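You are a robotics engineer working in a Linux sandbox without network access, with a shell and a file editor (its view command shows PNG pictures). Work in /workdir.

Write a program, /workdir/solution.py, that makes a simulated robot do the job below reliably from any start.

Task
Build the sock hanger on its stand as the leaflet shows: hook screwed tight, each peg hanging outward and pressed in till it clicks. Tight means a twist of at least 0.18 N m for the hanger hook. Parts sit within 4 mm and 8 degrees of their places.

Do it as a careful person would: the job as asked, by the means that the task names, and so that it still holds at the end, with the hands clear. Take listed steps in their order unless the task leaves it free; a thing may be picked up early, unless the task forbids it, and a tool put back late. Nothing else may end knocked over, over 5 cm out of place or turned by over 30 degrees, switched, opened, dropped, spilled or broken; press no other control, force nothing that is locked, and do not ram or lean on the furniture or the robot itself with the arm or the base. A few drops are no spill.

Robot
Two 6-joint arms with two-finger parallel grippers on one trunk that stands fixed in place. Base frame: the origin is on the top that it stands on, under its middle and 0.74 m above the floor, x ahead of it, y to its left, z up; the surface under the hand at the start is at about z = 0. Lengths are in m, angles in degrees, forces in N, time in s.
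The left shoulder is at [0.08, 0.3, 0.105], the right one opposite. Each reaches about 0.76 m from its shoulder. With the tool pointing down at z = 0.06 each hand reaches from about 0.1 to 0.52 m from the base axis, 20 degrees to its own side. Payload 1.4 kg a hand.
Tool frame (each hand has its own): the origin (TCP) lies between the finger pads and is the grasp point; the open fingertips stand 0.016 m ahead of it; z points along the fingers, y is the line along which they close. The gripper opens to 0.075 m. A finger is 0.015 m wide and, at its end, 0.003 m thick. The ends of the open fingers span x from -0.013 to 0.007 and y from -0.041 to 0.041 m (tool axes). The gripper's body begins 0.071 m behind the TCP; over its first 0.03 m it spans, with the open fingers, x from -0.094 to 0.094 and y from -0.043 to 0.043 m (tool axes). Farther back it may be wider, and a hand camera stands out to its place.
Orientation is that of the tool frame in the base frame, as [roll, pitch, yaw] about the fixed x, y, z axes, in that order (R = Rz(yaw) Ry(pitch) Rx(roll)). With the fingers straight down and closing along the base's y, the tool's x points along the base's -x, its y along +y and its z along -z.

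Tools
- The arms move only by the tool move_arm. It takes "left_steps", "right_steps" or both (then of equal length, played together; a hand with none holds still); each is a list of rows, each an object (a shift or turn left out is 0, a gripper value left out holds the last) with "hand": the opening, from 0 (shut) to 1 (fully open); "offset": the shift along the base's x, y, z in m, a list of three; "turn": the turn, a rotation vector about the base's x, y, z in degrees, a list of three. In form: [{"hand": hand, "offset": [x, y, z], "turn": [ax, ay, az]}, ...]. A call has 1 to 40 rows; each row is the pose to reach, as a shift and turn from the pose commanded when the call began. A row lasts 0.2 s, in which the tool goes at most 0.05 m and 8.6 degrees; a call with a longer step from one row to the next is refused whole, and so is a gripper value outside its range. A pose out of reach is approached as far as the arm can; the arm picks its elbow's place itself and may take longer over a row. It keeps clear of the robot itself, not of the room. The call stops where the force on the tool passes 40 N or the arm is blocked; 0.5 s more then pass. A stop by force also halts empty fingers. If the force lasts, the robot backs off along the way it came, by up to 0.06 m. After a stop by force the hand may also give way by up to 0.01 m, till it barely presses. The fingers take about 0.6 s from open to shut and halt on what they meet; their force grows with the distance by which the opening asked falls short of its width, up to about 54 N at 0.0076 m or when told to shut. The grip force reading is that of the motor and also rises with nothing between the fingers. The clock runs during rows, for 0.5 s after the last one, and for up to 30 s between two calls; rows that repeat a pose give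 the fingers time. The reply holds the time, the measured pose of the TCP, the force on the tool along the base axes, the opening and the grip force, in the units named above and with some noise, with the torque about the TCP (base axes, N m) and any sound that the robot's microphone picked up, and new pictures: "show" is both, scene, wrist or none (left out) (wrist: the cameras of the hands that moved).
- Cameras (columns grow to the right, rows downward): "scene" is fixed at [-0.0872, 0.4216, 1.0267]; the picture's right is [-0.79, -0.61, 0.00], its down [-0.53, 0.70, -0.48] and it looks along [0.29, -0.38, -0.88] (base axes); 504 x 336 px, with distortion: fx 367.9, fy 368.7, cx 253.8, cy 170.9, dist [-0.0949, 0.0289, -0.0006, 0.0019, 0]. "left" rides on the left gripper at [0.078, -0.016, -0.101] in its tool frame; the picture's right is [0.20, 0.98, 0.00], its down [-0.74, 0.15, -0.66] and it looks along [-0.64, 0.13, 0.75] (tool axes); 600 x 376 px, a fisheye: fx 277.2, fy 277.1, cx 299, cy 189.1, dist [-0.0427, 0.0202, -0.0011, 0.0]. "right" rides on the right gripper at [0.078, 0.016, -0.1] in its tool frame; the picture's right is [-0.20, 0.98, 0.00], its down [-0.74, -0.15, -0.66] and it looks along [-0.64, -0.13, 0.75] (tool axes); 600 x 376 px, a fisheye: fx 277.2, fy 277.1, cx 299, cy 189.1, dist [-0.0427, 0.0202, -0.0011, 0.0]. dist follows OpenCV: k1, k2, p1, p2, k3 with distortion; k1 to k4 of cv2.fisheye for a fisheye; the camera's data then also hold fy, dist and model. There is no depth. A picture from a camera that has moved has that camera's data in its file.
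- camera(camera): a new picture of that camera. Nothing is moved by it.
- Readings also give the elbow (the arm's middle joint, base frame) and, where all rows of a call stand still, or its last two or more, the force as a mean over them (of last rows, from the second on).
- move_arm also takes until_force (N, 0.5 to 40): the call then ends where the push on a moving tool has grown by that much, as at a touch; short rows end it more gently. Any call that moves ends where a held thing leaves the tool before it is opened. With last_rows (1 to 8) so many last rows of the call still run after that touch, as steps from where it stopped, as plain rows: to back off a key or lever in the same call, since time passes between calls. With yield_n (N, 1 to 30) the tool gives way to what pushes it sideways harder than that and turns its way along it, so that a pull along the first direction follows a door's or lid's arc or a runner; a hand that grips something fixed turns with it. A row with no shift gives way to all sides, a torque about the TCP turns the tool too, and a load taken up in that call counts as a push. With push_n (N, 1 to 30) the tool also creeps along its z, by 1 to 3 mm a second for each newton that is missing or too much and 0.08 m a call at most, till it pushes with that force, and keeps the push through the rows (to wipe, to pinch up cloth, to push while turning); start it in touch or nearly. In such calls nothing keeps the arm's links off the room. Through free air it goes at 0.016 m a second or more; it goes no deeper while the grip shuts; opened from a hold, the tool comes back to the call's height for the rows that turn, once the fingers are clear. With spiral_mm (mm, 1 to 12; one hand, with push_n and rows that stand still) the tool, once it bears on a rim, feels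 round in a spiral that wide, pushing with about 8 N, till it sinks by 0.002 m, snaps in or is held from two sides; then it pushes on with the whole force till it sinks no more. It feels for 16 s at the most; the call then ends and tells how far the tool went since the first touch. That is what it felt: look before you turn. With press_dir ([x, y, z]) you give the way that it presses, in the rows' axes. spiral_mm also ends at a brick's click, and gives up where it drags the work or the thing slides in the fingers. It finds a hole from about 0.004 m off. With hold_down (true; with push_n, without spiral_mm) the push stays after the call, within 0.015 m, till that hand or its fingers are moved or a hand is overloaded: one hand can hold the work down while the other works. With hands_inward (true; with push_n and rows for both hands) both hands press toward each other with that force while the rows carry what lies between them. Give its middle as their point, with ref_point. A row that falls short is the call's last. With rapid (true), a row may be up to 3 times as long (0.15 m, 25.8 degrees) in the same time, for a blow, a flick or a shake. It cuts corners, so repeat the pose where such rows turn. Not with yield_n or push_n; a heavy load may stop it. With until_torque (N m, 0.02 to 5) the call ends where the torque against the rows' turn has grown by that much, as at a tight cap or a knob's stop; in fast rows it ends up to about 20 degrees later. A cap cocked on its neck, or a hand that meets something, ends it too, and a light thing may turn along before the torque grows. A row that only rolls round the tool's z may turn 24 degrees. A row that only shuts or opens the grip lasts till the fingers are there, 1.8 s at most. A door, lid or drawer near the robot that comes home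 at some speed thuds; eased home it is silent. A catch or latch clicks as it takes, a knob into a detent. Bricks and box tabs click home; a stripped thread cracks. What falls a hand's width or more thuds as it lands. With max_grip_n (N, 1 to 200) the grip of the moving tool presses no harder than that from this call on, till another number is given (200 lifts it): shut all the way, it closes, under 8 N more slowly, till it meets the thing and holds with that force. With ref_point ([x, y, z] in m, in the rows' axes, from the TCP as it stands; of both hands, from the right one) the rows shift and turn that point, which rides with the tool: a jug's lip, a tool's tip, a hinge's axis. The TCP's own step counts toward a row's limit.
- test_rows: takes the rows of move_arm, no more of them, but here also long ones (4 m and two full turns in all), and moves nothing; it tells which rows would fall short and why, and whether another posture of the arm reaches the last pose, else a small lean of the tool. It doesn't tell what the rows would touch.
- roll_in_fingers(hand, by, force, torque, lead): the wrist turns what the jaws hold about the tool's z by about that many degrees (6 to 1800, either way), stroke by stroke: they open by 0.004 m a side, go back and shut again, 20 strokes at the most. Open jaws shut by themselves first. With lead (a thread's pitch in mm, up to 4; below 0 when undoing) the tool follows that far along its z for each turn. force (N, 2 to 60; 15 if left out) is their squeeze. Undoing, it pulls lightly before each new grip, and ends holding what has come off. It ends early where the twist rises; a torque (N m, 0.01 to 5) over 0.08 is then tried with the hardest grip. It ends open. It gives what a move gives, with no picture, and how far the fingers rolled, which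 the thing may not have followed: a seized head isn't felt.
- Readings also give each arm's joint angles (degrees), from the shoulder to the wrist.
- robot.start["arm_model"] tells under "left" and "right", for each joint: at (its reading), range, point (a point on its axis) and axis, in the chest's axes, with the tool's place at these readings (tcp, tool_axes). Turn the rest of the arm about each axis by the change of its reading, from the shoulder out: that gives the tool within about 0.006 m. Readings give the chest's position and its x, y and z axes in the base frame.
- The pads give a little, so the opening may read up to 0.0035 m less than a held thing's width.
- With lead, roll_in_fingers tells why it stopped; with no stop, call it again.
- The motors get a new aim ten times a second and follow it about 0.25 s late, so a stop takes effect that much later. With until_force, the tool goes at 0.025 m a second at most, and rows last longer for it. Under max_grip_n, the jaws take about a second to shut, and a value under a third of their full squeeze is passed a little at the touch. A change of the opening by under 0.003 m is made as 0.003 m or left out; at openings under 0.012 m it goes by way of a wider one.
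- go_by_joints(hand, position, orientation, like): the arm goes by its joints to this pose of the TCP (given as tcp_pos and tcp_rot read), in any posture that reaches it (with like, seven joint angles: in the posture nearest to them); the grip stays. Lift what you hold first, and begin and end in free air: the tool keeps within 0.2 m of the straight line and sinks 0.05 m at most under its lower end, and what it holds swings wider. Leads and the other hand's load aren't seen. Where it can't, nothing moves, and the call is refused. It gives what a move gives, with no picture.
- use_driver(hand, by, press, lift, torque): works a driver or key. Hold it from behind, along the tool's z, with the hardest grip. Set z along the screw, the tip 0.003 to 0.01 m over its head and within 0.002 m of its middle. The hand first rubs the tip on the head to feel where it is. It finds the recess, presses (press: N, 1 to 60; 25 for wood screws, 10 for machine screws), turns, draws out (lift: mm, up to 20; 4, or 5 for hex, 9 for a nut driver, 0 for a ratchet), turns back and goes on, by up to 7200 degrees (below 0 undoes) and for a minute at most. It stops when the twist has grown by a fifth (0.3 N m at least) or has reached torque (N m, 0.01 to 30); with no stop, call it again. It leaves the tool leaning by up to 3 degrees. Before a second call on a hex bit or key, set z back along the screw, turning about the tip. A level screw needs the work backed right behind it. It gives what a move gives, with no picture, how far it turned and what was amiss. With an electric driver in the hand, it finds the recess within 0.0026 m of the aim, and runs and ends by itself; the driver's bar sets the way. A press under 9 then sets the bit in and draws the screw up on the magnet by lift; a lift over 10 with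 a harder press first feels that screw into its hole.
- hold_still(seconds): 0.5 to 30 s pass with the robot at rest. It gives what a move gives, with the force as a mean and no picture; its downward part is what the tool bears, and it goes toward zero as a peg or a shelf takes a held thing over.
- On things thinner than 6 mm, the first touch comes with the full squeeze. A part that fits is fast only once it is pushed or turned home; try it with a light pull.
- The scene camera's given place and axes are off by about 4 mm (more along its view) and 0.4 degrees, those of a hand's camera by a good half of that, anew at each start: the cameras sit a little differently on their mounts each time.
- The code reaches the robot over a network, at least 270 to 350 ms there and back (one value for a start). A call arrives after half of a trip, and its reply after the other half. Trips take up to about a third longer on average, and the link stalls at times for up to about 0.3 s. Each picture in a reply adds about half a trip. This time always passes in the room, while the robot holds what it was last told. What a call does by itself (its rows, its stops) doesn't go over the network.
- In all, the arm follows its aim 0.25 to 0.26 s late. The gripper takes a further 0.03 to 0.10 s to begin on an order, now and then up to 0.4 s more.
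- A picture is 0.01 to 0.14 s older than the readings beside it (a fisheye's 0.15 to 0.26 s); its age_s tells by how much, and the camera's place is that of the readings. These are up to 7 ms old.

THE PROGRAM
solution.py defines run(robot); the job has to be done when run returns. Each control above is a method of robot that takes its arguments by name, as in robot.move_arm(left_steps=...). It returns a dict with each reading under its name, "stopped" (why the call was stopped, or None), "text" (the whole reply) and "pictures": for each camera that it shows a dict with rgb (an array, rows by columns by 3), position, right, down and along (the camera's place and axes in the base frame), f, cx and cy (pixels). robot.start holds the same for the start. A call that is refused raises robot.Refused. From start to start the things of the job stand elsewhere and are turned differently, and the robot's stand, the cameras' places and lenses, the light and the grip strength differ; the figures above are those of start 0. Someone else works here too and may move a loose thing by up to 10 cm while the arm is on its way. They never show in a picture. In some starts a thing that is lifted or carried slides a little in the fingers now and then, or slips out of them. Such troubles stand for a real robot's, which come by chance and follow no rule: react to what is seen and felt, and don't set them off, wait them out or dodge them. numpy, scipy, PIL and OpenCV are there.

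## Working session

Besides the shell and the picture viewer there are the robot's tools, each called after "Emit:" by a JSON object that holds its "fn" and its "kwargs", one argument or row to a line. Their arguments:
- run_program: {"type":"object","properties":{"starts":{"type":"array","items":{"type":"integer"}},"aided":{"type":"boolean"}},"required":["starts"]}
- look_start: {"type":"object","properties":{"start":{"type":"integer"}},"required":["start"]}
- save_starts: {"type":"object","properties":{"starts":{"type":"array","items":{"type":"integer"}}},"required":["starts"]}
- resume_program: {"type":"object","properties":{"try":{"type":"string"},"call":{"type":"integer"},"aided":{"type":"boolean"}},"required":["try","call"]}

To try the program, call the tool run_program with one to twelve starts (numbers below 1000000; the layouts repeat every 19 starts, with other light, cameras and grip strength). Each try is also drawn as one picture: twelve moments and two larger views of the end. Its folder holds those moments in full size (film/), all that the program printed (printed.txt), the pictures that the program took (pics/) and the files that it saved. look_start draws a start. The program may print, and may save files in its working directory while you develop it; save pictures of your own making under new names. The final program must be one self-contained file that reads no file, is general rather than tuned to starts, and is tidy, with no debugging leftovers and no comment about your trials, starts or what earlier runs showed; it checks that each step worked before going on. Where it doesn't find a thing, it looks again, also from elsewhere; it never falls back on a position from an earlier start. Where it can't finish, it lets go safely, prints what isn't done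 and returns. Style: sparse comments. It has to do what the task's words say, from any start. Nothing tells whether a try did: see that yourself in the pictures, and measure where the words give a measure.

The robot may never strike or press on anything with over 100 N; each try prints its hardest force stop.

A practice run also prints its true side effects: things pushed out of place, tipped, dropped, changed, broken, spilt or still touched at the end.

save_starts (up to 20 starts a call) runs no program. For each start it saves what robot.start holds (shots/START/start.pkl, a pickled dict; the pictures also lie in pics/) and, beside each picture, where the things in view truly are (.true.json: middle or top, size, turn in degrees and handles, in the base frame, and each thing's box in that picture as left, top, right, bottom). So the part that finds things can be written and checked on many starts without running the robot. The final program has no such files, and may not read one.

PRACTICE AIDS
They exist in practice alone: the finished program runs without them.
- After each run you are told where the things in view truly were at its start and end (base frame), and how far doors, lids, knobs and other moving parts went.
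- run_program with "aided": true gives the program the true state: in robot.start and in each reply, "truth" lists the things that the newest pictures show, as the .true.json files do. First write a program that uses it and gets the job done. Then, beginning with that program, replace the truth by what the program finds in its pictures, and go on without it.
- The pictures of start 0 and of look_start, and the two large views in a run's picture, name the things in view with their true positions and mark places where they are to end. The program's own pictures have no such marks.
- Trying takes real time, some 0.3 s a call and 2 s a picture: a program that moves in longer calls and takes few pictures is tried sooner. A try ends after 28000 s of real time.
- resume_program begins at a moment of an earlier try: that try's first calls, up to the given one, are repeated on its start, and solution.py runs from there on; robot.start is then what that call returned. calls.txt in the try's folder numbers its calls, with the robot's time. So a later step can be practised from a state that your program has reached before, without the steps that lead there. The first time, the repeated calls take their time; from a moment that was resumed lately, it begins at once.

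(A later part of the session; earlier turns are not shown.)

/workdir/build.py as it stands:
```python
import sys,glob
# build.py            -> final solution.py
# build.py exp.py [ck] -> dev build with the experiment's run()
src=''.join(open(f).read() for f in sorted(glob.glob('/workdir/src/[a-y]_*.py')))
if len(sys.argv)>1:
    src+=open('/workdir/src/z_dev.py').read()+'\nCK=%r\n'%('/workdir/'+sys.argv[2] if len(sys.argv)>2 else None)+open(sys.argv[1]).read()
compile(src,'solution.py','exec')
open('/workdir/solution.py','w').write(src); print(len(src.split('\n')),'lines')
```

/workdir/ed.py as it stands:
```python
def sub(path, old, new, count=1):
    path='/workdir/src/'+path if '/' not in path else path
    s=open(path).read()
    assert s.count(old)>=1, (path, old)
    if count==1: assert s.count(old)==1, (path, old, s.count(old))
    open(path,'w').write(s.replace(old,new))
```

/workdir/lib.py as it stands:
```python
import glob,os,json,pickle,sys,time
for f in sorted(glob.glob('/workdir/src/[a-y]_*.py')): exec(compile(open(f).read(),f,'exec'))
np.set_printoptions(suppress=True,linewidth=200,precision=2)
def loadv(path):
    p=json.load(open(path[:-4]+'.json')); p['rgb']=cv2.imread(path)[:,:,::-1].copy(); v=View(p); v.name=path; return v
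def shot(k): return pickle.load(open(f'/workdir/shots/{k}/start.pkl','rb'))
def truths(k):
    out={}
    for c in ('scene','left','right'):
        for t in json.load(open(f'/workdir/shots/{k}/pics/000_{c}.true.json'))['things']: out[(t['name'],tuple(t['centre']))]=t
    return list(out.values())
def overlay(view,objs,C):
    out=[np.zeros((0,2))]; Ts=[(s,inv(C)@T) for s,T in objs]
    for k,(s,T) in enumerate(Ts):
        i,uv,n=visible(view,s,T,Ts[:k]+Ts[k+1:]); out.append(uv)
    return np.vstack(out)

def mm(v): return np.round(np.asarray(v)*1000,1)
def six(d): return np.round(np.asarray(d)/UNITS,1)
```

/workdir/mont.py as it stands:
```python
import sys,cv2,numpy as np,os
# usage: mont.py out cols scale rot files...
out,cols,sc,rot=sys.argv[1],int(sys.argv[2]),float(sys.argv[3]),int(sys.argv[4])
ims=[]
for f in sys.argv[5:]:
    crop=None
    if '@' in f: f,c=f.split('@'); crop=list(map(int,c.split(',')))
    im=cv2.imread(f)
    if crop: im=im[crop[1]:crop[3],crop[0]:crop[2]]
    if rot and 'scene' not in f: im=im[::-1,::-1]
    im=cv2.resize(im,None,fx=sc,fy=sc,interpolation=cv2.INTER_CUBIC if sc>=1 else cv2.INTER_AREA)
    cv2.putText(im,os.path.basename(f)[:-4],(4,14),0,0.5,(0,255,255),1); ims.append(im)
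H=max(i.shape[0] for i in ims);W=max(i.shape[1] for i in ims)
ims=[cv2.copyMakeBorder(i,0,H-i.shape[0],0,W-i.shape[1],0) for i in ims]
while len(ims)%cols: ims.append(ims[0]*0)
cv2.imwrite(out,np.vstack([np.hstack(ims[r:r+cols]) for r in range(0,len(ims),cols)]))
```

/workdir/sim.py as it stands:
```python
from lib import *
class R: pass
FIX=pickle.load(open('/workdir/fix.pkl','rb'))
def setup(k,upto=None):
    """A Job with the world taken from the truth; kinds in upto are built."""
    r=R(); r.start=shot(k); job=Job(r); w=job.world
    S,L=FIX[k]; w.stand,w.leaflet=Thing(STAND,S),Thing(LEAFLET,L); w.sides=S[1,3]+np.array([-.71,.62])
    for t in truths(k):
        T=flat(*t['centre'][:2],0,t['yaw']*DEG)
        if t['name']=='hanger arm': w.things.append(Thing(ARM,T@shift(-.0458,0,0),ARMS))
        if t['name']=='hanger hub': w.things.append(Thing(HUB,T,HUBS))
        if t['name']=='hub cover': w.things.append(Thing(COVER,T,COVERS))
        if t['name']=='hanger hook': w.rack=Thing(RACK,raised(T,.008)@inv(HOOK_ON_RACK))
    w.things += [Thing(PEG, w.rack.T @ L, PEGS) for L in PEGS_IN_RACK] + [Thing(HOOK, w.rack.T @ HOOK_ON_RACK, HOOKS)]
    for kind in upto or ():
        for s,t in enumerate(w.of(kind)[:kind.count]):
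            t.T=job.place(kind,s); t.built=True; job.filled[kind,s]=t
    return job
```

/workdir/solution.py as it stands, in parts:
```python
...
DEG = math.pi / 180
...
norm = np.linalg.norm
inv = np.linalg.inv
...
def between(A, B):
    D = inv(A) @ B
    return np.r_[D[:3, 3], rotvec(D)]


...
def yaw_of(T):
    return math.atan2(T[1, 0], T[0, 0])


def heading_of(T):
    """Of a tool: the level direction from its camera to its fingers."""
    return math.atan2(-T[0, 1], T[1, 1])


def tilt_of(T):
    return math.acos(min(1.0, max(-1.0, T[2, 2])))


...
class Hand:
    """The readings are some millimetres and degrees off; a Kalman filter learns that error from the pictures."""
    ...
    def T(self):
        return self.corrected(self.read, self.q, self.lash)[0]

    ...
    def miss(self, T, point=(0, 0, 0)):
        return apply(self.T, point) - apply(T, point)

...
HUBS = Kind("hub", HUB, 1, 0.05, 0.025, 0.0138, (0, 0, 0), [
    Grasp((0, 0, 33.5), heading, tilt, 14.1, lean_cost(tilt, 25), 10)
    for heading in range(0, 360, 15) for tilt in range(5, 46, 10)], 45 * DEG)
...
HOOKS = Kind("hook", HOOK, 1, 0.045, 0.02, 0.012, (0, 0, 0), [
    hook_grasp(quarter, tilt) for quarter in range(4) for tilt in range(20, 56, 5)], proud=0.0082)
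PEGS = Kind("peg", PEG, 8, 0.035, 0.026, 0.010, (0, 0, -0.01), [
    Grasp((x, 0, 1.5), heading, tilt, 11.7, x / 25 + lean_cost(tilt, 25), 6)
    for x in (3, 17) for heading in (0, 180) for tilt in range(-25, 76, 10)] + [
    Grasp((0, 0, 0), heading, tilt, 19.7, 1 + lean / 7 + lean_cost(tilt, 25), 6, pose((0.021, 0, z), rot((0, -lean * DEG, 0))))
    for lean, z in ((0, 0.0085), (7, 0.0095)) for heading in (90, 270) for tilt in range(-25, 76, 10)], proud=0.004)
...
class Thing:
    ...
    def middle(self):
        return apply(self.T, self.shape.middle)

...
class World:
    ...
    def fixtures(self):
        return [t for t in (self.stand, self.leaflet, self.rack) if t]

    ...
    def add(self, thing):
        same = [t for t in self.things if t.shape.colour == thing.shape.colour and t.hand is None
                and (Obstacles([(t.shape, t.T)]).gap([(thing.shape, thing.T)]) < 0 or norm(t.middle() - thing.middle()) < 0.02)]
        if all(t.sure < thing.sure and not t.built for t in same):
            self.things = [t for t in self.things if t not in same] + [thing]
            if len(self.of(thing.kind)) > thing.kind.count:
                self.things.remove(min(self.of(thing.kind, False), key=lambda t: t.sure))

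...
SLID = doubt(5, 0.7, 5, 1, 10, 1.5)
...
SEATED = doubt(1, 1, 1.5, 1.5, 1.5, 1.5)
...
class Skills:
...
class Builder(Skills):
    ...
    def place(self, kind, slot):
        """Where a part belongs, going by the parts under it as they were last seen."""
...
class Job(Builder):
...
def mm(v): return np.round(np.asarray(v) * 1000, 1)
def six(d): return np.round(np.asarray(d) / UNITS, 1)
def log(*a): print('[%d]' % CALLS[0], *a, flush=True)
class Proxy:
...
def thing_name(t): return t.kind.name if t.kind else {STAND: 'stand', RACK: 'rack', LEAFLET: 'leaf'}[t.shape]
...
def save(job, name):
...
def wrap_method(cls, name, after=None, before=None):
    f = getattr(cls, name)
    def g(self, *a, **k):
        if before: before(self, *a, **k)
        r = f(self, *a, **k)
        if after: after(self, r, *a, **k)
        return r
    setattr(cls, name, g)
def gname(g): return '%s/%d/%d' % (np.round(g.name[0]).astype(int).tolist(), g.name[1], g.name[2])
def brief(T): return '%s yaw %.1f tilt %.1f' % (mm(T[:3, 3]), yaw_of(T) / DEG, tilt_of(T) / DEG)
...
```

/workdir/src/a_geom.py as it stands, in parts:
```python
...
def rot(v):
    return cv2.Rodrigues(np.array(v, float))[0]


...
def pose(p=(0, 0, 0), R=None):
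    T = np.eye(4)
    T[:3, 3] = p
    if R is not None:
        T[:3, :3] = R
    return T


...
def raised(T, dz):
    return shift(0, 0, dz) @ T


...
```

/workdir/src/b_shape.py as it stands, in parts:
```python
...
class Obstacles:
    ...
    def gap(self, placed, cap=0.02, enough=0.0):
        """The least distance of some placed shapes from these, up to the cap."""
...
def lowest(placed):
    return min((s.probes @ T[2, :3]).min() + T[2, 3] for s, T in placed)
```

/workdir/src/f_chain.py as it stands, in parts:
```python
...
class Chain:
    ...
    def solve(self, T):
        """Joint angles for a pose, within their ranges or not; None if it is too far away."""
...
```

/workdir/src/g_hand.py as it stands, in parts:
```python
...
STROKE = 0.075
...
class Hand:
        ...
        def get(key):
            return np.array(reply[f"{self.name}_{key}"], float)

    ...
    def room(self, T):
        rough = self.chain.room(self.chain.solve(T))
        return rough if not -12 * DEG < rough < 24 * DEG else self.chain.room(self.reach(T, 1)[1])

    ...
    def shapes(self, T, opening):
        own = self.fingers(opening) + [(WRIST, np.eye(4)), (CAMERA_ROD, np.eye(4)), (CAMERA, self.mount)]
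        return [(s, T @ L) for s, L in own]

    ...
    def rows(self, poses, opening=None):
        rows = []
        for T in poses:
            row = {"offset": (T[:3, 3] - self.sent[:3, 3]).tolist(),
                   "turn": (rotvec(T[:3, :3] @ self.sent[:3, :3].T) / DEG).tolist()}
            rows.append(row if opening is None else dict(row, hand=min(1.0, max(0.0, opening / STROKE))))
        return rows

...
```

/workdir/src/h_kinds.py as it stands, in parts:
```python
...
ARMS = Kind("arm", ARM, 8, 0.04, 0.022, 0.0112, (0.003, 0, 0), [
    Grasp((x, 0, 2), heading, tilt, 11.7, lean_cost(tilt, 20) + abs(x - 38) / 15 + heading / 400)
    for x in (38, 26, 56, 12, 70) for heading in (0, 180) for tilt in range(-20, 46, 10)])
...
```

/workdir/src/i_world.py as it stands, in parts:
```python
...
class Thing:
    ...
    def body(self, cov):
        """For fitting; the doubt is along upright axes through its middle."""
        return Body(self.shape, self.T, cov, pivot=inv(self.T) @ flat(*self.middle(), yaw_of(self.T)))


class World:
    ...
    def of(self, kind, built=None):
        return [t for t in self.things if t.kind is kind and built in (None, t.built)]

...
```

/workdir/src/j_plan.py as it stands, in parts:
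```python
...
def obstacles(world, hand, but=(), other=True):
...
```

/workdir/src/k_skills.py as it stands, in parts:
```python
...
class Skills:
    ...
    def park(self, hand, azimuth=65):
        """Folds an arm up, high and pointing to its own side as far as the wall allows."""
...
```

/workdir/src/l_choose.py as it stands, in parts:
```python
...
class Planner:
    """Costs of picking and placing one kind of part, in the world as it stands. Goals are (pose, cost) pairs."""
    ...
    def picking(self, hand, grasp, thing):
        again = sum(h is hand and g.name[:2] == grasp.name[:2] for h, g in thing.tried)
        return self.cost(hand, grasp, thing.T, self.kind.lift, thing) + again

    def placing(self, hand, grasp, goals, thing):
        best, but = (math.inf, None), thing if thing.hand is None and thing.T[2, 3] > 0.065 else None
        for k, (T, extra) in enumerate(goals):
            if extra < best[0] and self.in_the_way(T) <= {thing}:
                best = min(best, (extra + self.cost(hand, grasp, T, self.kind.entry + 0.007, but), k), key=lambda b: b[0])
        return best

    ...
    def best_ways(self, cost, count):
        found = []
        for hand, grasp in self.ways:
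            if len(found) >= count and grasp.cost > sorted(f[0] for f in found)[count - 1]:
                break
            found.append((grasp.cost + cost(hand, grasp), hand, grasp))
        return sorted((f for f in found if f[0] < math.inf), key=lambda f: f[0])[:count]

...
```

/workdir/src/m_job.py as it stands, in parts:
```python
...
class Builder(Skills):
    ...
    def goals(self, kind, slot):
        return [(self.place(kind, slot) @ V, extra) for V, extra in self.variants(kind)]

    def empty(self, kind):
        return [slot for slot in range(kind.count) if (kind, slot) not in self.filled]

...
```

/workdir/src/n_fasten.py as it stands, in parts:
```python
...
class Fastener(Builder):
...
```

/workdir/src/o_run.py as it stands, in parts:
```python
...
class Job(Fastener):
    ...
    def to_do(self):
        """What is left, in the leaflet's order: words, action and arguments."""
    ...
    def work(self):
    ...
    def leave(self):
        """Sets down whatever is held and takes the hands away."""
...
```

```bash
cd /workdir && cat /tmp/d1.txt /tmp/d2.txt | awk '/^layout (0|2|12|13|5)$/{f=1;print;next} /^layout/{f=0} f' | grep -E 'layout|peg|LIFT|variant' | cut -c1-150; cat /tmp/d1.txt /tmp/d2.txt | awk '/^layout/{printf "\n%s:",$2} /RELAY/{printf " %s",$1}'
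```

```text
layout 0
   peg [ 267.2 -233.1] right ((3, 0, 1.5), 180, 25) 0.1 5  2.5s
   peg [ 368.5 -303.4] right ((0, 0, 0), 90, 25) 1.0 7  2.1s
   peg [ 367.2 -231.4] right ((0, 0, 0), 90, 25) 1.0 6  1.7s
   peg [ 217.2 -234. ] right ((3, 0, 1.5), 180, 25) 0.1 4  1.5s
   peg [ 318.5 -304.2] right ((0, 0, 0), 90, 55) 2.5 0  1.2s
   peg [ 317.2 -232.3] right ((3, 0, 1.5), 0, 15) 0.6 1 RELAY [ 248.7 -189.1] 20 2.1s
   peg [ 260. -185.] left ((0, 0, 0), 270, 25) 1.0 1  0.7s
   peg [ 218.5 -306. ] right ((3, 0, 1.5), 0, 15) 0.6 2 RELAY [ 248.7 -189.1] 20 1.4s
   peg [ 260. -185.] left ((0, 0, 0), 270, 25) 1.0 2  0.4s
   peg [ 268.5 -305.1] right ((3, 0, 1.5), 0, 25) 0.1 3 RELAY [ 257.9 -161.8] 80 1.1s
   peg [ 260. -150.] left ((3, 0, 1.5), 180, 25) 0.1 3  0.1s
layout 2
   peg [318.4 135.6] left ((3, 0, 1.5), 180, 25) 0.1 4  3.0s
   peg [274.7 159.9] left ((0, 0, 0), 90, 25) 1.0 5  2.8s
      LIFT GAP 1.9
   peg [362.1 111.4] left ((0, 0, 0), 90, 25) 1.0 6  2.6s
   peg [283.5  72.7] left ((3, 0, 1.5), 180, 15) 0.6 3  1.9s
   peg [371.   24.2] left ((0, 0, 0), 90, 35) 1.5 7  1.5s
   peg [239.8  96.9] left ((17, 0, 1.5), 0, 5) 1.7 2  1.1s
   peg [327.2  48.4] left ((0, 0, 0), 90, 15) 2.5 0  0.7s
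      variant 1
   peg [405.9  87.2] left ((3, 0, 1.5), 180, 25) 0.1 1 RELAY [192.1 153.2] 100 1.7s
   peg [190. 165.] left ((0, 0, 0), 270, 25) 1.0 1  0.1s
layout 5
   peg [ 337.  -216.4] right ((3, 0, 1.5), 180, 25) 0.1 4  2.2s
   peg [ 287.5 -209.4] right ((3, 0, 1.5), 180, 25) 0.1 5  2.3s
   peg [ 426.  -301.6] right ((0, 0, 0), 90, 25) 1.0 7  1.8s
   peg [ 327.  -287.7] right ((0, 0, 0), 90, 25) 1.0 6  1.6s
   peg [ 376.5 -294.6] right ((0, 0, 0), 90, 45) 3.0 0  1.2s
      variant 1
   peg [ 386.5 -223.3] right ((0, 0, 0), 90, 25) 1.0 1 RELAY [ 283. -150.] 0 2.4s
   peg [ 295. -150.] left ((0, 0, 0), 270, 25) 1.0 1  0.8s
   peg [ 436.  -230.3] right ((3, 0, 1.5), 180, 25) 0.1 2 RELAY [ 301.  -160.4] 119 1.8s
   peg [ 295. -150.] left ((3, 0, 1.5), 180, 25) 0.1 3  0.3s
   peg [ 277.5 -280.7] right ((3, 0, 1.5), 180, 25) 0.1 2 RELAY [ 301.  -160.4] 119 1.2s
   peg [ 295. -150.] left ((3, 0, 1.5), 180, 25) 0.1 2  0.1s
layout 12
   peg [273.2 102.2] left ((0, 0, 0), 90, 25) 1.0 5  3.7s
   peg [321.8  90.1] left ((3, 0, 1.5), 180, 5) 1.1 4  3.0s
   peg [370.3  78. ] left ((3, 0, 1.5), 180, 5) 1.1 3  2.3s
   peg [304.3  20.3] left ((0, 0, 0), 90, 25) 1.0 6  2.2s
   peg [352.9   8.2] left ((0, 0, 0), 90, 25) 1.0 7  1.9s
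   peg [207.3  44.5] left ((17, 0, 1.5), 0, 5) 1.7 2  1.3s
   peg [224.7 114.3] left ((0, 0, 0), 90, 15) 2.5 0  0.8s
      variant 1
   peg [255.8  32.4] right ((3, 0, 1.5), 180, 25) 0.1 1 RELAY [145.8 137.7] -40 2.2s
   peg [155. 130.] left ((0, 0, 0), 270, 25) 1.0 1  0.1s
layout 13
   peg [246.6 120. ] left ((3, 0, 1.5), 180, 15) 0.6 4  3.8s
   peg [289.9  95. ] left ((3, 0, 1.5), 180, 15) 0.6 3  3.1s
   peg [333.2  70. ] left ((0, 0, 0), 90, 35) 1.5 7  2.9s
   peg [253.9  32.6] left ((0, 0, 0), 90, 25) 1.0 5  2.5s
   peg [203.3 145. ] left ((0, 0, 0), 90, 25) 1.0 6  1.9s
   peg [167.3  82.6] left ((17, 0, 1.5), 0, 5) 1.7 2  1.5s
   peg [210.6  57.6] left ((0, 0, 0), 90, -5) 3.8 0  0.9s
   peg [297.2   7.6] left ((3, 0, 1.5), 0, 15) 0.6 1 RELAY [213. -45.] 0 1.9s
   peg [225. -45.] left ((0, 0, 0), 270, 25) 1.0 1  0.1s

0: peg peg peg
1: peg peg peg
2: peg
3: peg peg peg
4: peg peg peg
5: peg peg peg
6: peg peg peg
7: peg peg peg
8: peg peg peg
9: peg peg peg
10: peg peg peg
11: peg peg peg
12: peg
13: peg
14: peg peg peg
15: peg peg peg
16: peg peg peg
17: peg peg peg
18: peg peg peg
```

```bash
cd /workdir && cat > exp/e6.py <<'EOF'
# the final program with logging
def after_home(s,r,t,slot):
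    d=between(s.place(t.kind,slot),t.T)
    if norm(d[:3])<0.02: log('   HOME?',t.kind.name,slot,six(d),r)
wrap_method(Builder,'is_home',after_home)
wrap_method(Hand,'take',lambda s,r,t,g,T: log('   took',t.kind.name,six(between(g.T,inv(T))),'open',mm(s.opening)))
_fh=Skills.follow_held
def fh(s,view,eye,hand,others):
    b=hand.thing.taken; r=_fh(s,view,eye,hand,others)
    if hand.thing.taken is not b: log('   SLID',six(between(inv(b),inv(hand.thing.taken))),'%.2f'%r.score)
    return r
Skills.follow_held=fh
_go=Hand.go; BEAR=[None]
def go(s,T,*a,**k):
    r=_go(s,T,*a,**k)
    if BEAR[0] is not None: log('   bear',s.name,'depth',mm(BEAR[0][2,3]-T[2,3]),'miss',mm(s.miss(BEAR[0])),'F',s.force)
    return r
Hand.go=go
_bear=Hand.bear
def bear(s,T,f):
    BEAR[0]=T
    try: _bear(s,T,f)
    finally: BEAR[0]=None
Hand.bear=bear
wrap_method(Hand,'sweep',lambda s,r,T,c,a,**k: a<0 and log('   sweep %.0f'%(a/DEG),'Mz',s.torque[2],'open',mm(s.opening),'F',s.force))
wrap_method(Fastener,'straddle',lambda s,r,*a: log('STROKE',gname(r[1]),'z',mm(s.filled[HOOKS,0].T[2,3]-s.place(HOOKS,0)[2,3])))
wrap_method(Fastener,'tighten',lambda s,r,*a: log('TIGHTEN',r))
wrap_method(Fastener,'skew',lambda s,r: log('SKEW %.2f'%(r/DEG),'Mz',s.busy.torque[2]))
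wrap_method(Fastener,'plan_pressing',lambda s,r,*a: log('PRESS',r[0].name,{k:gname(g) for k,g in r[2].items()},'hold',mm(r[1][:3,3]-s.world.stand.T[:3,3]),round(heading_of(r[1])/DEG),round(180-tilt_of(r[1])/DEG)))
wrap_method(Fastener,'press',lambda s,r,h,slot,g: log('PRESSED',slot,s.filled[PEGS,slot].fast))
wrap_method(World,'add',before=lambda s,t: log('   ADD',t.kind.name,brief(t.T),'sure %.2f'%t.sure,'askew' if t.askew else ''))
wrap_method(World,'lose',before=lambda s,t: log('LOSE',t.kind.name,brief(t.T)))
STAGE=[None]
def stage(job):
    t=job.to_do(); name=t[0][0].translate({ord(c):None for c in '0123456789'}) if t else 'end'
    if name!=STAGE[0]:
        STAGE[0]=name; save(job,name)
        if job.ready and job.empty(HUBS):
            for t in job.world.fixtures()+job.world.things: log('  ',thing_name(t),mm(t.middle()),round(yaw_of(t.T)/DEG),round(t.sure,2))
wrap_method(Job,'recover',before=stage)
def ended(job,r):
    save(job,'end'); log('stand',brief(job.world.stand.T))
    for (k,s),t in job.filled.items(): log('  ',k.name,s,brief(t.T))
wrap_method(Job,'leave',ended)
_run=run
def run(robot): _run(Proxy(robot))
EOF
python3 build.py exp/e6.py && python3 - <<'EOF'
import ast,builtins,sys
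import subprocess
print(subprocess.run('python3 -m pyflakes solution.py',shell=True,capture_output=True,text=True,cwd='/workdir'))
EOF
cat > undef.py <<'EOF'
# crude check for undefined names / attributes
import ast,builtins,sys,re
src=open('/workdir/solution.py').read(); tree=ast.parse(src)
defined=set(dir(builtins))
for n in ast.walk(tree):
    if isinstance(n,(ast.FunctionDef,ast.ClassDef)): defined.add(n.name)
    elif isinstance(n,ast.Name) and isinstance(n.ctx,ast.Store): defined.add(n.id)
    elif isinstance(n,ast.arg): defined.add(n.arg)
    elif isinstance(n,ast.alias): defined.add((n.asname or n.name).split('.')[0])
    elif isinstance(n,ast.ExceptHandler) and n.name: defined.add(n.name)
used={n.id for n in ast.walk(tree) if isinstance(n,ast.Name) and isinstance(n.ctx,ast.Load)}
print('undefined',used-defined)
attrs={n.attr for n in ast.walk(tree) if isinstance(n,ast.Attribute) and isinstance(n.ctx,ast.Store)}|{n.name for n in ast.walk(tree) if isinstance(n,ast.FunctionDef)}
own={n.attr for n in ast.walk(tree) if isinstance(n,ast.Attribute) and isinstance(n.ctx,ast.Load) and isinstance(n.value,ast.Name) and n.value.id in('self','hand','thing','kind','world','view','body','peg','hook','holder','grasp','job','t','b','eye')}
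print('unknown attrs',own-attrs)
loads={n.attr for n in ast.walk(tree) if isinstance(n,ast.Attribute) and isinstance(n.ctx,ast.Load)}|used
top={n.id for s in tree.body if isinstance(s,ast.Assign) for n in ast.walk(s) if isinstance(n,ast.Name) and isinstance(n.ctx,ast.Store)}
print('unused',{a for a in attrs|top if a not in loads and not a.startswith('__')})
EOF
python3 undef.py
```

```text
2344 lines
CompletedProcess(args='python3 -m pyflakes solution.py', returncode=1, stdout='', stderr='
python3.13: No module named pyflakes\n')
undefined set()
unknown attrs set()
unused {'carried', 'state', 'CK', 'truth'}
```

```bash
cd /workdir && sed -i '/^def carried/,/^$/d' src/d_fit.py && sed -n 1,22p src/d_fit.py && cat > mock.py <<'EOF'
# kinematic stand-in for the robot, to catch Python errors and planning dead ends
from sim import *
exec(open('/workdir/src/z_dev.py').read()); Skills.look=_look
_save=save; save=lambda *a:None
exec(open('/workdir/exp/e6.py').read())
class Mock:
    class Refused(Exception): pass
    def __init__(s,k):
        s.start=shot(k); s.job=None; s.state=dict(s.start); s.cmd={}; s.turned=0; s.rows=0; s.calls=0; s.floor={}
    def camera(s,camera): return s.state
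    def move_arm(s,show=None,until_torque=None,until_force=None,**kw):
        (key,rows),=kw.items(); name=key[:-6]; hand=s.job.hands[name=='right']; assert 0<len(rows)<=40
        T0=s.cmd.get(name,hand.sent); prev=T0; st=dict(s.state); st['stopped']=None; st['text']=''; s.rows+=len(rows)+2.5; s.calls+=1
        for r in rows:
            T=pose(T0[:3,3]+r['offset'],rot(np.array(r['turn'])*DEG)@T0[:3,:3]); d=between(prev,T)
            if norm(d[:3])>0.05 or norm(d[3:])>8.6*DEG: raise s.Refused('step %s'%six(d))
            prev=T
        s.cmd[name]=T; F=0
        if BEAR[0] is not None and T[2,3]<BEAR[0][2,3]:
            F=(BEAR[0][2,3]-T[2,3])*600; T=raised(T,BEAR[0][2,3]-T[2,3])
            if F>19: st['text']='heard: snap'
        q=hand.chain.solve(T); assert q is not None
        if hand.chain.room(q)<0: log('OUT OF RANGE',name,np.round(q/DEG))
        J=np.array(st[name+'_joint angles'],float); J[hand.chain.use]=q/DEG; st[name+'_joint angles']=J
        st[name+'_tcp_pos']=T[:3,3]; st[name+'_tcp_rot']=Rotation.from_matrix(T[:3,:3]).as_euler('xyz',degrees=True); st[name+'_force']=[0,0,F]
        if 'hand' in rows[-1]: st[name+'_grip_width']=max(rows[-1]['hand']*STROKE,WIDTH[0])
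        s.turned+=until_torque is not None
        st[name+'_torque']=[0,0,0.5 if s.turned>5 and s.job.filled[HOOKS,0].fast==False else 0]
        s.state=st; return st
WIDTH=[0]
_pick=Skills.pick
def pick(s,hand,thing,grasp): WIDTH[0]=grasp.width-0.001; _pick(s,hand,thing,grasp)
Skills.pick=pick
wrap_method(Hand,'let_go',lambda s,r: WIDTH.__setitem__(0,0))
def look(s,hand,reply=None,focus=None,spread=None):
    if not focus: return {}
    if focus.kind is HOOKS and focus.built and s.robot.r.turned>5: focus.T[2,3]=s.place(HOOKS,0)[2,3]
    b=focus.body(SEATED); b.score,b.seen=1,100
    return {focus:b}
Skills.look=look
if __name__=='__main__':
  for k in map(int,sys.argv[1:]):
    j0=setup(k); m=Mock(k); job=Job(Proxy(m)); m.job=job; w=job.world
    w.__dict__.update({a:b for a,b in j0.world.__dict__.items() if a!='hands'})
    for h in job.hands: job.park(h)
    job.ready=True; t0=time.time()
    _skew=Fastener.skew
    job.skew=lambda: (_skew(job),2*DEG)[1]
    job.work(); job.leave(); print('RESULT',k,job.to_do(),m.calls,'calls',m.rows*0.2,'s',round(time.time()-t0))
EOF
python3 mock.py 5 > /tmp/m5.txt 2>&1 & cd /workdir; python3 mock.py 13 > /tmp/m13.txt 2>&1; wait; grep -E 'RESULT|Setback|OUT OF|Error|File|TIGHTEN' /tmp/m5.txt /tmp/m13.txt | head -30; tail -60 /tmp/m13.txt | cut -c1-150
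```

```text
# ---------------------------------------------------------------- fitting shapes to pictures

RANDOM = np.random.default_rng(1)
UNITS = np.array([MM, MM, MM, DEG, DEG, DEG])


def doubt(*sigma):
    return np.diag((np.array(sigma, float) * UNITS) ** 2)



class Body:
    """Shapes that move as one. T is in the base frame, or in the camera's if held; cov is its doubt at the pivot."""

    def __init__(self, shapes, T, cov=None, held=False, pivot=np.eye(4), weight=1.0):
        self.shapes = [(shapes, np.eye(4))] if isinstance(shapes, Shape) else list(shapes)
        self.T, self.prior, self.cov, self.pivot = T.copy(), T.copy(), cov, pivot
        self.held, self.weight = held, weight
        self.score, self.seen, self.left = 0.0, 0, cov

/tmp/m5.txt:Setback: no free way for the arm.
/tmp/m5.txt:[176] TIGHTEN False
/tmp/m5.txt:[180] TIGHTEN False
/tmp/m5.txt:[184] TIGHTEN False
/tmp/m5.txt:[188] TIGHTEN False
/tmp/m5.txt:[193] TIGHTEN False
/tmp/m5.txt:[198] TIGHTEN False
/tmp/m5.txt:[203] TIGHTEN False
/tmp/m5.txt:[208] TIGHTEN False
/tmp/m5.txt:[213] TIGHTEN False
/tmp/m5.txt:[218] TIGHTEN False
/tmp/m5.txt:[223] TIGHTEN False
/tmp/m5.txt:[227] TIGHTEN False
/tmp/m5.txt:[231] TIGHTEN False
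/tmp/m5.txt:[235] TIGHTEN False
/tmp/m5.txt:[239] TIGHTEN False
/tmp/m5.txt:[243] TIGHTEN False
/tmp/m5.txt:[247] TIGHTEN False
/tmp/m5.txt:[251] TIGHTEN False
/tmp/m5.txt:[255] TIGHTEN False
/tmp/m5.txt:[259] TIGHTEN False
/tmp/m5.txt:[263] TIGHTEN False
/tmp/m5.txt:[268] TIGHTEN False
/tmp/m5.txt:[273] TIGHTEN False
/tmp/m5.txt:[277] TIGHTEN False
/tmp/m5.txt:[281] TIGHTEN False
/tmp/m5.txt:[285] TIGHTEN False
/tmp/m5.txt:[289] TIGHTEN False
/tmp/m5.txt:[293] TIGHTEN False
/tmp/m5.txt:[297] TIGHTEN False
[82]     move_arm stopped: None ['']
[83]     move_arm stopped: None ['']
[84]     move_arm stopped: None ['']
[85]     move_arm stopped: None ['']
[85]    took arm [-0.  0.  0.  0. -0.  0.] open 10.7
[86]     move_arm stopped: None ['']
[87]     move_arm stopped: None ['']
[87]    part off [-0.  -0.  23.2  0.   0.  -0. ] tip 23.2 F [0. 0. 0.] M [0. 0. 0.] lag [-0.  0.  0.]
[88]     move_arm stopped: None ['']
[88]    part off [ 0.  -0.  16.2  0.   0.  -0. ] tip 16.2 F [0. 0. 0.] M [0. 0. 0.] lag [-0.  0.  0.]
[89]     move_arm stopped: None ['']
[89]    part off [-0.  -0.   5.7 -0.   0.   0. ] tip 5.7 F [0. 0. 0.] M [0. 0. 0.] lag [-0.  0.  0.]
[90]     move_arm stopped: None ['']
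[90]    part off [-0. -0. -2. -0.  0.  0.] tip -2.0 F [0. 0. 0.] M [0. 0. 0.] lag [-0.  0.  0.]
[91]     move_arm stopped: None ['']
[92]     move_arm stopped: None ['']
[93]     move_arm stopped: None ['']
[93]    released arm [352.3 241.8  87.3] yaw -135.3 tilt 0.0
[93]    HOME? arm 5 [-0. -0. -2. -0.  0. -0.] True
[93] PLAN arm [334.  488.    7.2] left [38, 0, 2]/180/0 slot 2 
[94]     move_arm stopped: None ['']
[95]     move_arm stopped: None ['']
[96]     move_arm stopped: None ['']
[97]     move_arm stopped: None ['']
[98]     move_arm stopped: None ['']
[98]    took arm [0. 0. 0. 0. 0. 0.] open 10.7
[99]     move_arm stopped: None ['']
[100]     move_arm stopped: None ['']
[100]    part off [ 0.  -0.  23.2 -0.   0.  -0. ] tip 23.2 F [0. 0. 0.] M [0. 0. 0.] lag [0. 0. 0.]
[101]     move_arm stopped: None ['']
[101]    part off [ 0.   0.  16.2 -0.   0.  -0. ] tip 16.2 F [0. 0. 0.] M [0. 0. 0.] lag [0. 0. 0.]
[102]     move_arm stopped: None ['']
[102]    part off [ 0.  -0.   5.7  0.  -0.  -0. ] tip 5.7 F [0. 0. 0.] M [0. 0. 0.] lag [0. 0. 0.]
[103]     move_arm stopped: None ['']
[103]    part off [ 0.  0. -2.  0. -0. -0.] tip -2.0 F [0. 0. 0.] M [0. 0. 0.] lag [0. 0. 0.]
[104]     move_arm stopped: None ['']
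[105]     move_arm stopped: None ['']
[106]     move_arm stopped: None ['']
[106]    released arm [373.7 292.9  87.3] yaw 89.7 tilt 0.0
[106]    HOME? arm 2 [ 0.  0. -2.  0.  0. -0.] True
Setback: no way to get the next arm to its place.
Setback: no way to get the next arm to its place.
Setback: no way to get the next arm to its place.
Setback: no way to get the next arm to its place.
Setback: no way to get the next arm to its place.
Setback: no way to get the next arm to its place.
Setback: no way to get the next arm to its place.
Setback: no way to get the next arm to its place.
Setback: no way to get the next arm to its place.
[107]     move_arm stopped: None ['']
[107] stand [373.6 262.9   0. ] yaw -0.3 tilt 0.0
[107]    hub 0 [373.6 262.9  69.3] yaw -0.3 tilt 0.0
[107]    arm 0 [403.6 262.8  87.3] yaw -0.3 tilt 0.0
[107]    arm 4 [343.6 263.1  87.3] yaw 179.7 tilt 0.0
[107]    arm 6 [373.4 232.9  87.3] yaw -90.3 tilt 0.0
[107]    arm 3 [352.5 284.2  87.3] yaw 134.7 tilt 0.0
[107]    arm 7 [394.7 241.6  87.3] yaw -45.3 tilt 0.0
[107]    arm 5 [352.3 241.8  87.3] yaw -135.3 tilt 0.0
[107]    arm 2 [373.7 292.9  87.3] yaw 89.7 tilt 0.0
RESULT 13 [('placing 1 arm(s)', <bound method Builder.step of <lib.Job object at 0x7f7a48978b90>>, <lib.Kind object at 0x7f7a4b452cf0>), ('placing 1 c
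```

```bash
cd /workdir && python3 - <<'EOF'
from ed import sub
sub('d_fit.py','\n\n\n\nclass Body','\n\n\nclass Body')
sub('/workdir/mock.py',"        for r in rows:\n","        if until_torque and s.turned>=5: rows=rows[:2]; st['stopped']='torque'\n        for r in rows:\n")
sub('/workdir/mock.py',"st['text']='';","st['text']='time';")
sub('/workdir/mock.py',"        q=hand.chain.solve(T); assert","""        if hand.thing and SEAT[0] is not None:
            P=T@hand.thing.T; G=SEAT[0](); low=G[2,3]+hand.thing.kind.proud*.8
            if P[2,3]<low and norm((P-G)[:2,3])<.006: T=raised(T,low-P[2,3])
        q=hand.chain.solve(T); assert""")
sub('/workdir/mock.py',"WIDTH=[0]\n","WIDTH=[0]; SEAT=[None]\nwrap_method(Builder,'seat',before=lambda s,h,p: SEAT.__setitem__(0,p))\n")
sub('/workdir/mock.py',"job.to_do(),","[t[0] for t in job.to_do()],")
EOF
grep -E 'PLAN|Setback' /tmp/m13.txt | head -14; grep -B12 -A3 'Setback: no free' /tmp/m5.txt | grep -v move_arm | head -20; python3 t18.py 13 | head -14
```

```text
[2] PLAN hub [ 274. -234.   31.] left [0, 0, 34]/0/35 slot 0 
[15] PLAN arm [452.  481.    7.2] left [38, 0, 2]/0/20 slot 0 
[28] PLAN arm [255.  613.    7.2] left [38, 0, 2]/180/20 slot 4 
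[41] PLAN arm [192.  353.    7.2] left [38, 0, 2]/180/0 slot 6 
[54] PLAN arm [339.  636.    7.2] left [38, 0, 2]/180/20 slot 3 
[67] PLAN arm [393.  481.    7.2] left [38, 0, 2]/0/10 slot 7 
[80] PLAN arm [393.  613.    7.2] left [38, 0, 2]/180/20 slot 5 
[93] PLAN arm [334.  488.    7.2] left [38, 0, 2]/180/0 slot 2 
Setback: no way to get the next arm to its place.
Setback: no way to get the next arm to its place.
Setback: no way to get the next arm to its place.
Setback: no way to get the next arm to its place.
Setback: no way to get the next arm to its place.
Setback: no way to get the next arm to its place.
[68]    released arm [390.1  -9.4  87.3] yaw -89.5 tilt 0.0
[68]    HOME? arm 6 [-0. -0. -2. -0.  0. -0.] True
[68] PLAN arm [196.  337.    7.2] left [38, 0, 2]/0/20 slot 0 
[73]    took arm [-0.  0.  0.  0. -0.  0.] open 10.7
Setback: no free way for the arm.
layout 13
   hub [ 274. -234.] left ((0, 0, 33.5), 0, 35) 0.5 0  0.2s
   arm [452. 481.] left ((38, 0, 2), 0, 20) 0.0 0  1.0s
   arm [339. 636.] left ((38, 0, 2), 180, 20) 0.5 4  0.9s
   arm [393. 481.] left ((38, 0, 2), 0, 10) 0.5 7  0.8s
   arm [192. 353.] left ((38, 0, 2), 180, 0) 1.4 6  0.6s
   arm [393. 613.] left ((38, 0, 2), 180, 20) 0.5 3  0.4s
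   arm [255. 613.] left ((38, 0, 2), 180, 20) 0.5 5  0.3s
   arm [334. 488.] left ((38, 0, 2), 180, 0) 1.4 2  0.1s
  FAIL no way to get the next arm to its place [1]
   cover [ 445. -179.] left ((0, 0, 5.5), 90, 45) 1.0 0  0.3s
   hook [380.  -9.] left ((np.float64(4.898587196589413e-16), np.float64(8.0), 55), 90, 40) 0.0 0  0.1sTraceback (most recent call last):
  File "/workdir/t18.py", line 7, in <module>
    slots={k:job.goals(kind,k) for k in range(kind.count) if (kind,k) not in job.filled}
             ~~~~~~~~~^^^^^^^^
  File "/workdir/src/m_job.py", line 31, in goals
    return [(self.place(kind, slot) @ V, extra) for V, extra in self.variants(kind)]
             ~~~~~~~~~~^^^^^^^^^^^^
  File "/workdir/src/m_job.py", line 19, in place
    arm = self.filled[ARMS, slot].T
          ~~~~~~~~~~~^^^^^^^^^^^^
KeyError: (<lib.Kind object at 0x7f4a6f9aee40>, 1)
```

```bash
cd /workdir && cat > t33.py <<'EOF'
from sim import *
for k in range(19):
    job=setup(k,(HUBS,)); w=job.world
    for t in w.of(ARMS):
        for c in (1.0,0.5,0.2):
            p=Planner(w,ARMS,c); b=p.best_ways(lambda h,g:p.picking(h,g,t),3)
            if b: break
        if c<1 or b[0][0]>3: print(k,mm(t.middle()),round(yaw_of(t.T)/DEG),'caution',c,[(round(x[0],1),x[1].name,x[2].name) for x in b],'sides',w.sides)
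EOF
python3 t33.py; python3 - <<'EOF'
import sys; sys.path.insert(0,'/workdir')
from sim import *
job=setup(13,(HUBS,)); w=job.world
for t in w.of(ARMS): print(mm(t.middle()),round(yaw_of(t.T)/DEG))
print(w.sides, w.leaflet.T[:3,3])
p=Planner(w,ARMS)
for s in range(8):
    b=p.best_ways(lambda h,g:p.placing(h,g,job.goals(ARMS,s),w.of(ARMS)[0])[0],3); print(s,[(round(x[0],1),x[1].name,x[2].name) for x in b])
EOF
```

```text
9 [149.  318.    7.2] -90 caution 1.0 [(np.float64(5.4), 'left', ((12, 0, 2), 180, -20))] sides [-0.64  0.69]
13 [573.  620.    7.2] -78 caution 0.2 [] sides [-0.45  0.88]
18 [552.  365.    7.2] -117 caution 0.2 [] sides [-0.69  0.64]
[192.  353.    7.2] -128
[334.  488.    7.2] -109
[393.  481.    7.2] -85
[452.  481.    7.2] -79
[255.  613.    7.2] -63
[339.  636.    7.2] -99
[393.  613.    7.2] -81
[573.  620.    7.2] -78
[-0.45  0.88] [0.54 0.28 0.  ]
0 [(np.float64(0.1), 'left', ((38, 0, 2), 0, 20)), (np.float64(0.5), 'left', ((38, 0, 2), 0, 30)), (np.float64(0.8), 'left', ((38, 0, 2), 0, 10))]
1 [(np.float64(0.2), 'left', ((38, 0, 2), 0, 20)), (np.float64(0.7), 'left', ((38, 0, 2), 0, 30)), (np.float64(1.0), 'left', ((38, 0, 2), 0, 10))]
2 [(np.float64(0.5), 'left', ((38, 0, 2), 0, 20)), (np.float64(1.1), 'left', ((38, 0, 2), 0, 10)), (np.float64(1.2), 'left', ((38, 0, 2), 0, 30))]
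3 [(np.float64(1.1), 'left', ((38, 0, 2), 180, 20)), (np.float64(1.5), 'left', ((26, 0, 2), 180, 20)), (np.float64(1.5), 'left', ((38, 0, 2), 180, 30))]
4 [(np.float64(0.9), 'left', ((38, 0, 2), 180, 20)), (np.float64(1.4), 'left', ((38, 0, 2), 180, 30)), (np.float64(1.4), 'left', ((26, 0, 2), 180, 20))]
5 [(np.float64(1.1), 'left', ((38, 0, 2), 180, 20)), (np.float64(1.6), 'left', ((26, 0, 2), 180, 20)), (np.float64(1.6), 'left', ((38, 0, 2), 180, 30))]
6 [(np.float64(0.3), 'left', ((38, 0, 2), 0, 20)), (np.float64(0.8), 'left', ((38, 0, 2), 0, 30)), (np.float64(1.1), 'left', ((38, 0, 2), 0, 10))]
7 [(np.float64(0.1), 'left', ((38, 0, 2), 0, 20)), (np.float64(0.6), 'left', ((38, 0, 2), 0, 30)), (np.float64(0.9), 'left', ((38, 0, 2), 0, 10))]
```

```bash
cd /workdir && cat > t34.py <<'EOF'
from sim import *
for k,xy in ((13,(.573,.62)),(18,(.552,.365)),(9,(.149,.318))):
    job=setup(k,(HUBS,)); w=job.world; t=min(w.of(ARMS),key=lambda t:norm(t.middle()[:2]-xy)); hand=job.hands[0]
    around=obstacles(w,hand,[t],False); print('layout',k,'leaflet',w.leaflet.T[:2,3],yaw_of(w.leaflet.T)/DEG); rows=[]
    for g in ARMS.grasps:
        T=t.T@g.T; sh=hand.shapes(T,g.open)
        rows.append((round(hand.room(T)/DEG,1),round(hand.room(raised(T,.022))/DEG,1),g.name,mm(around.gap(sh[2:],.03,-1)),mm(around.gap(sh[:2],.03,-1)),mm(lowest(sh[2:]))))
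    for r in sorted(rows,key=lambda r:-min(r[0]/4,r[3]/8))[:8]: print('  ',r)
EOF
python3 t34.py; python3 mont.py /tmp/a.png 3 1.2 0 shots/13/pics/000_scene.png shots/18/pics/000_scene.png shots/9/pics/000_scene.png
```

```text
layout 13 leaflet [0.54 0.28] -8.793246836265132
   (-180.0, -180.0, ((38, 0, 2), 0, 20), np.float64(30.0), np.float64(30.0), np.float64(61.7))
   (-180.0, -180.0, ((38, 0, 2), 180, 20), np.float64(3.2), np.float64(30.0), np.float64(61.7))
   (-180.0, -180.0, ((38, 0, 2), 0, 10), np.float64(30.0), np.float64(30.0), np.float64(64.5))
   (-180.0, -180.0, ((38, 0, 2), 0, 30), np.float64(30.0), np.float64(30.0), np.float64(50.7))
   (-180.0, -180.0, ((26, 0, 2), 0, 20), np.float64(30.0), np.float64(30.0), np.float64(61.7))
   (-180.0, -180.0, ((38, 0, 2), 180, 10), np.float64(18.5), np.float64(30.0), np.float64(64.5))
   (-180.0, -180.0, ((38, 0, 2), 180, 30), np.float64(-9.1), np.float64(30.0), np.float64(50.7))
   (-180.0, -180.0, ((38, 0, 2), 0, 0), np.float64(30.0), np.float64(30.0), np.float64(65.5))
layout 18 leaflet [0.49 0.06] 2.4439909789092367
   (17.6, 12.3, ((70, 0, 2), 180, 10), np.float64(5.8), np.float64(30.0), np.float64(64.5))
   (28.3, 23.6, ((70, 0, 2), 180, 20), np.float64(3.5), np.float64(26.5), np.float64(61.7))
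   (15.3, 9.5, ((56, 0, 2), 180, 10), np.float64(-0.3), np.float64(30.0), np.float64(64.5))
   (-0.3, -7.9, ((70, 0, 2), 180, 0), np.float64(5.6), np.float64(30.0), np.float64(65.5))
   (27.3, 22.5, ((56, 0, 2), 180, 20), np.float64(-1.8), np.float64(30.0), np.float64(61.7))
   (-2.7, -2.7, ((12, 0, 2), 0, -10), np.float64(-0.4), np.float64(30.0), np.float64(54.1))
   (-1.9, -7.9, ((26, 0, 2), 180, 10), np.float64(-6.4), np.float64(30.0), np.float64(64.5))
   (37.4, 32.9, ((56, 0, 2), 180, 30), np.float64(-6.7), np.float64(30.0), np.float64(50.8))
layout 9 leaflet [0.49 0.03] 0.6103537782835443
   (27.2, 20.9, ((12, 0, 2), 180, -20), np.float64(14.3), np.float64(11.5), np.float64(40.1))
   (27.8, 22.7, ((12, 0, 2), 180, -10), np.float64(6.1), np.float64(6.1), np.float64(54.1))
   (27.0, 20.6, ((26, 0, 2), 180, -20), np.float64(3.8), np.float64(3.9), np.float64(40.1))
   (26.8, 20.2, ((38, 0, 2), 180, -20), np.float64(-3.4), np.float64(3.3), np.float64(40.1))
   (24.1, 23.6, ((12, 0, 2), 180, 0), np.float64(-4.3), np.float64(3.3), np.float64(65.5))
   (25.8, 21.7, ((26, 0, 2), 180, -10), np.float64(-4.8), np.float64(3.3), np.float64(54.1))
   (-0.6, -0.6, ((38, 0, 2), 0, 20), np.float64(-6.0), np.float64(3.6), np.float64(61.7))
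   (20.2, 14.8, ((38, 0, 2), 180, 20), np.float64(-6.0), np.float64(3.3), np.float64(61.7))
```

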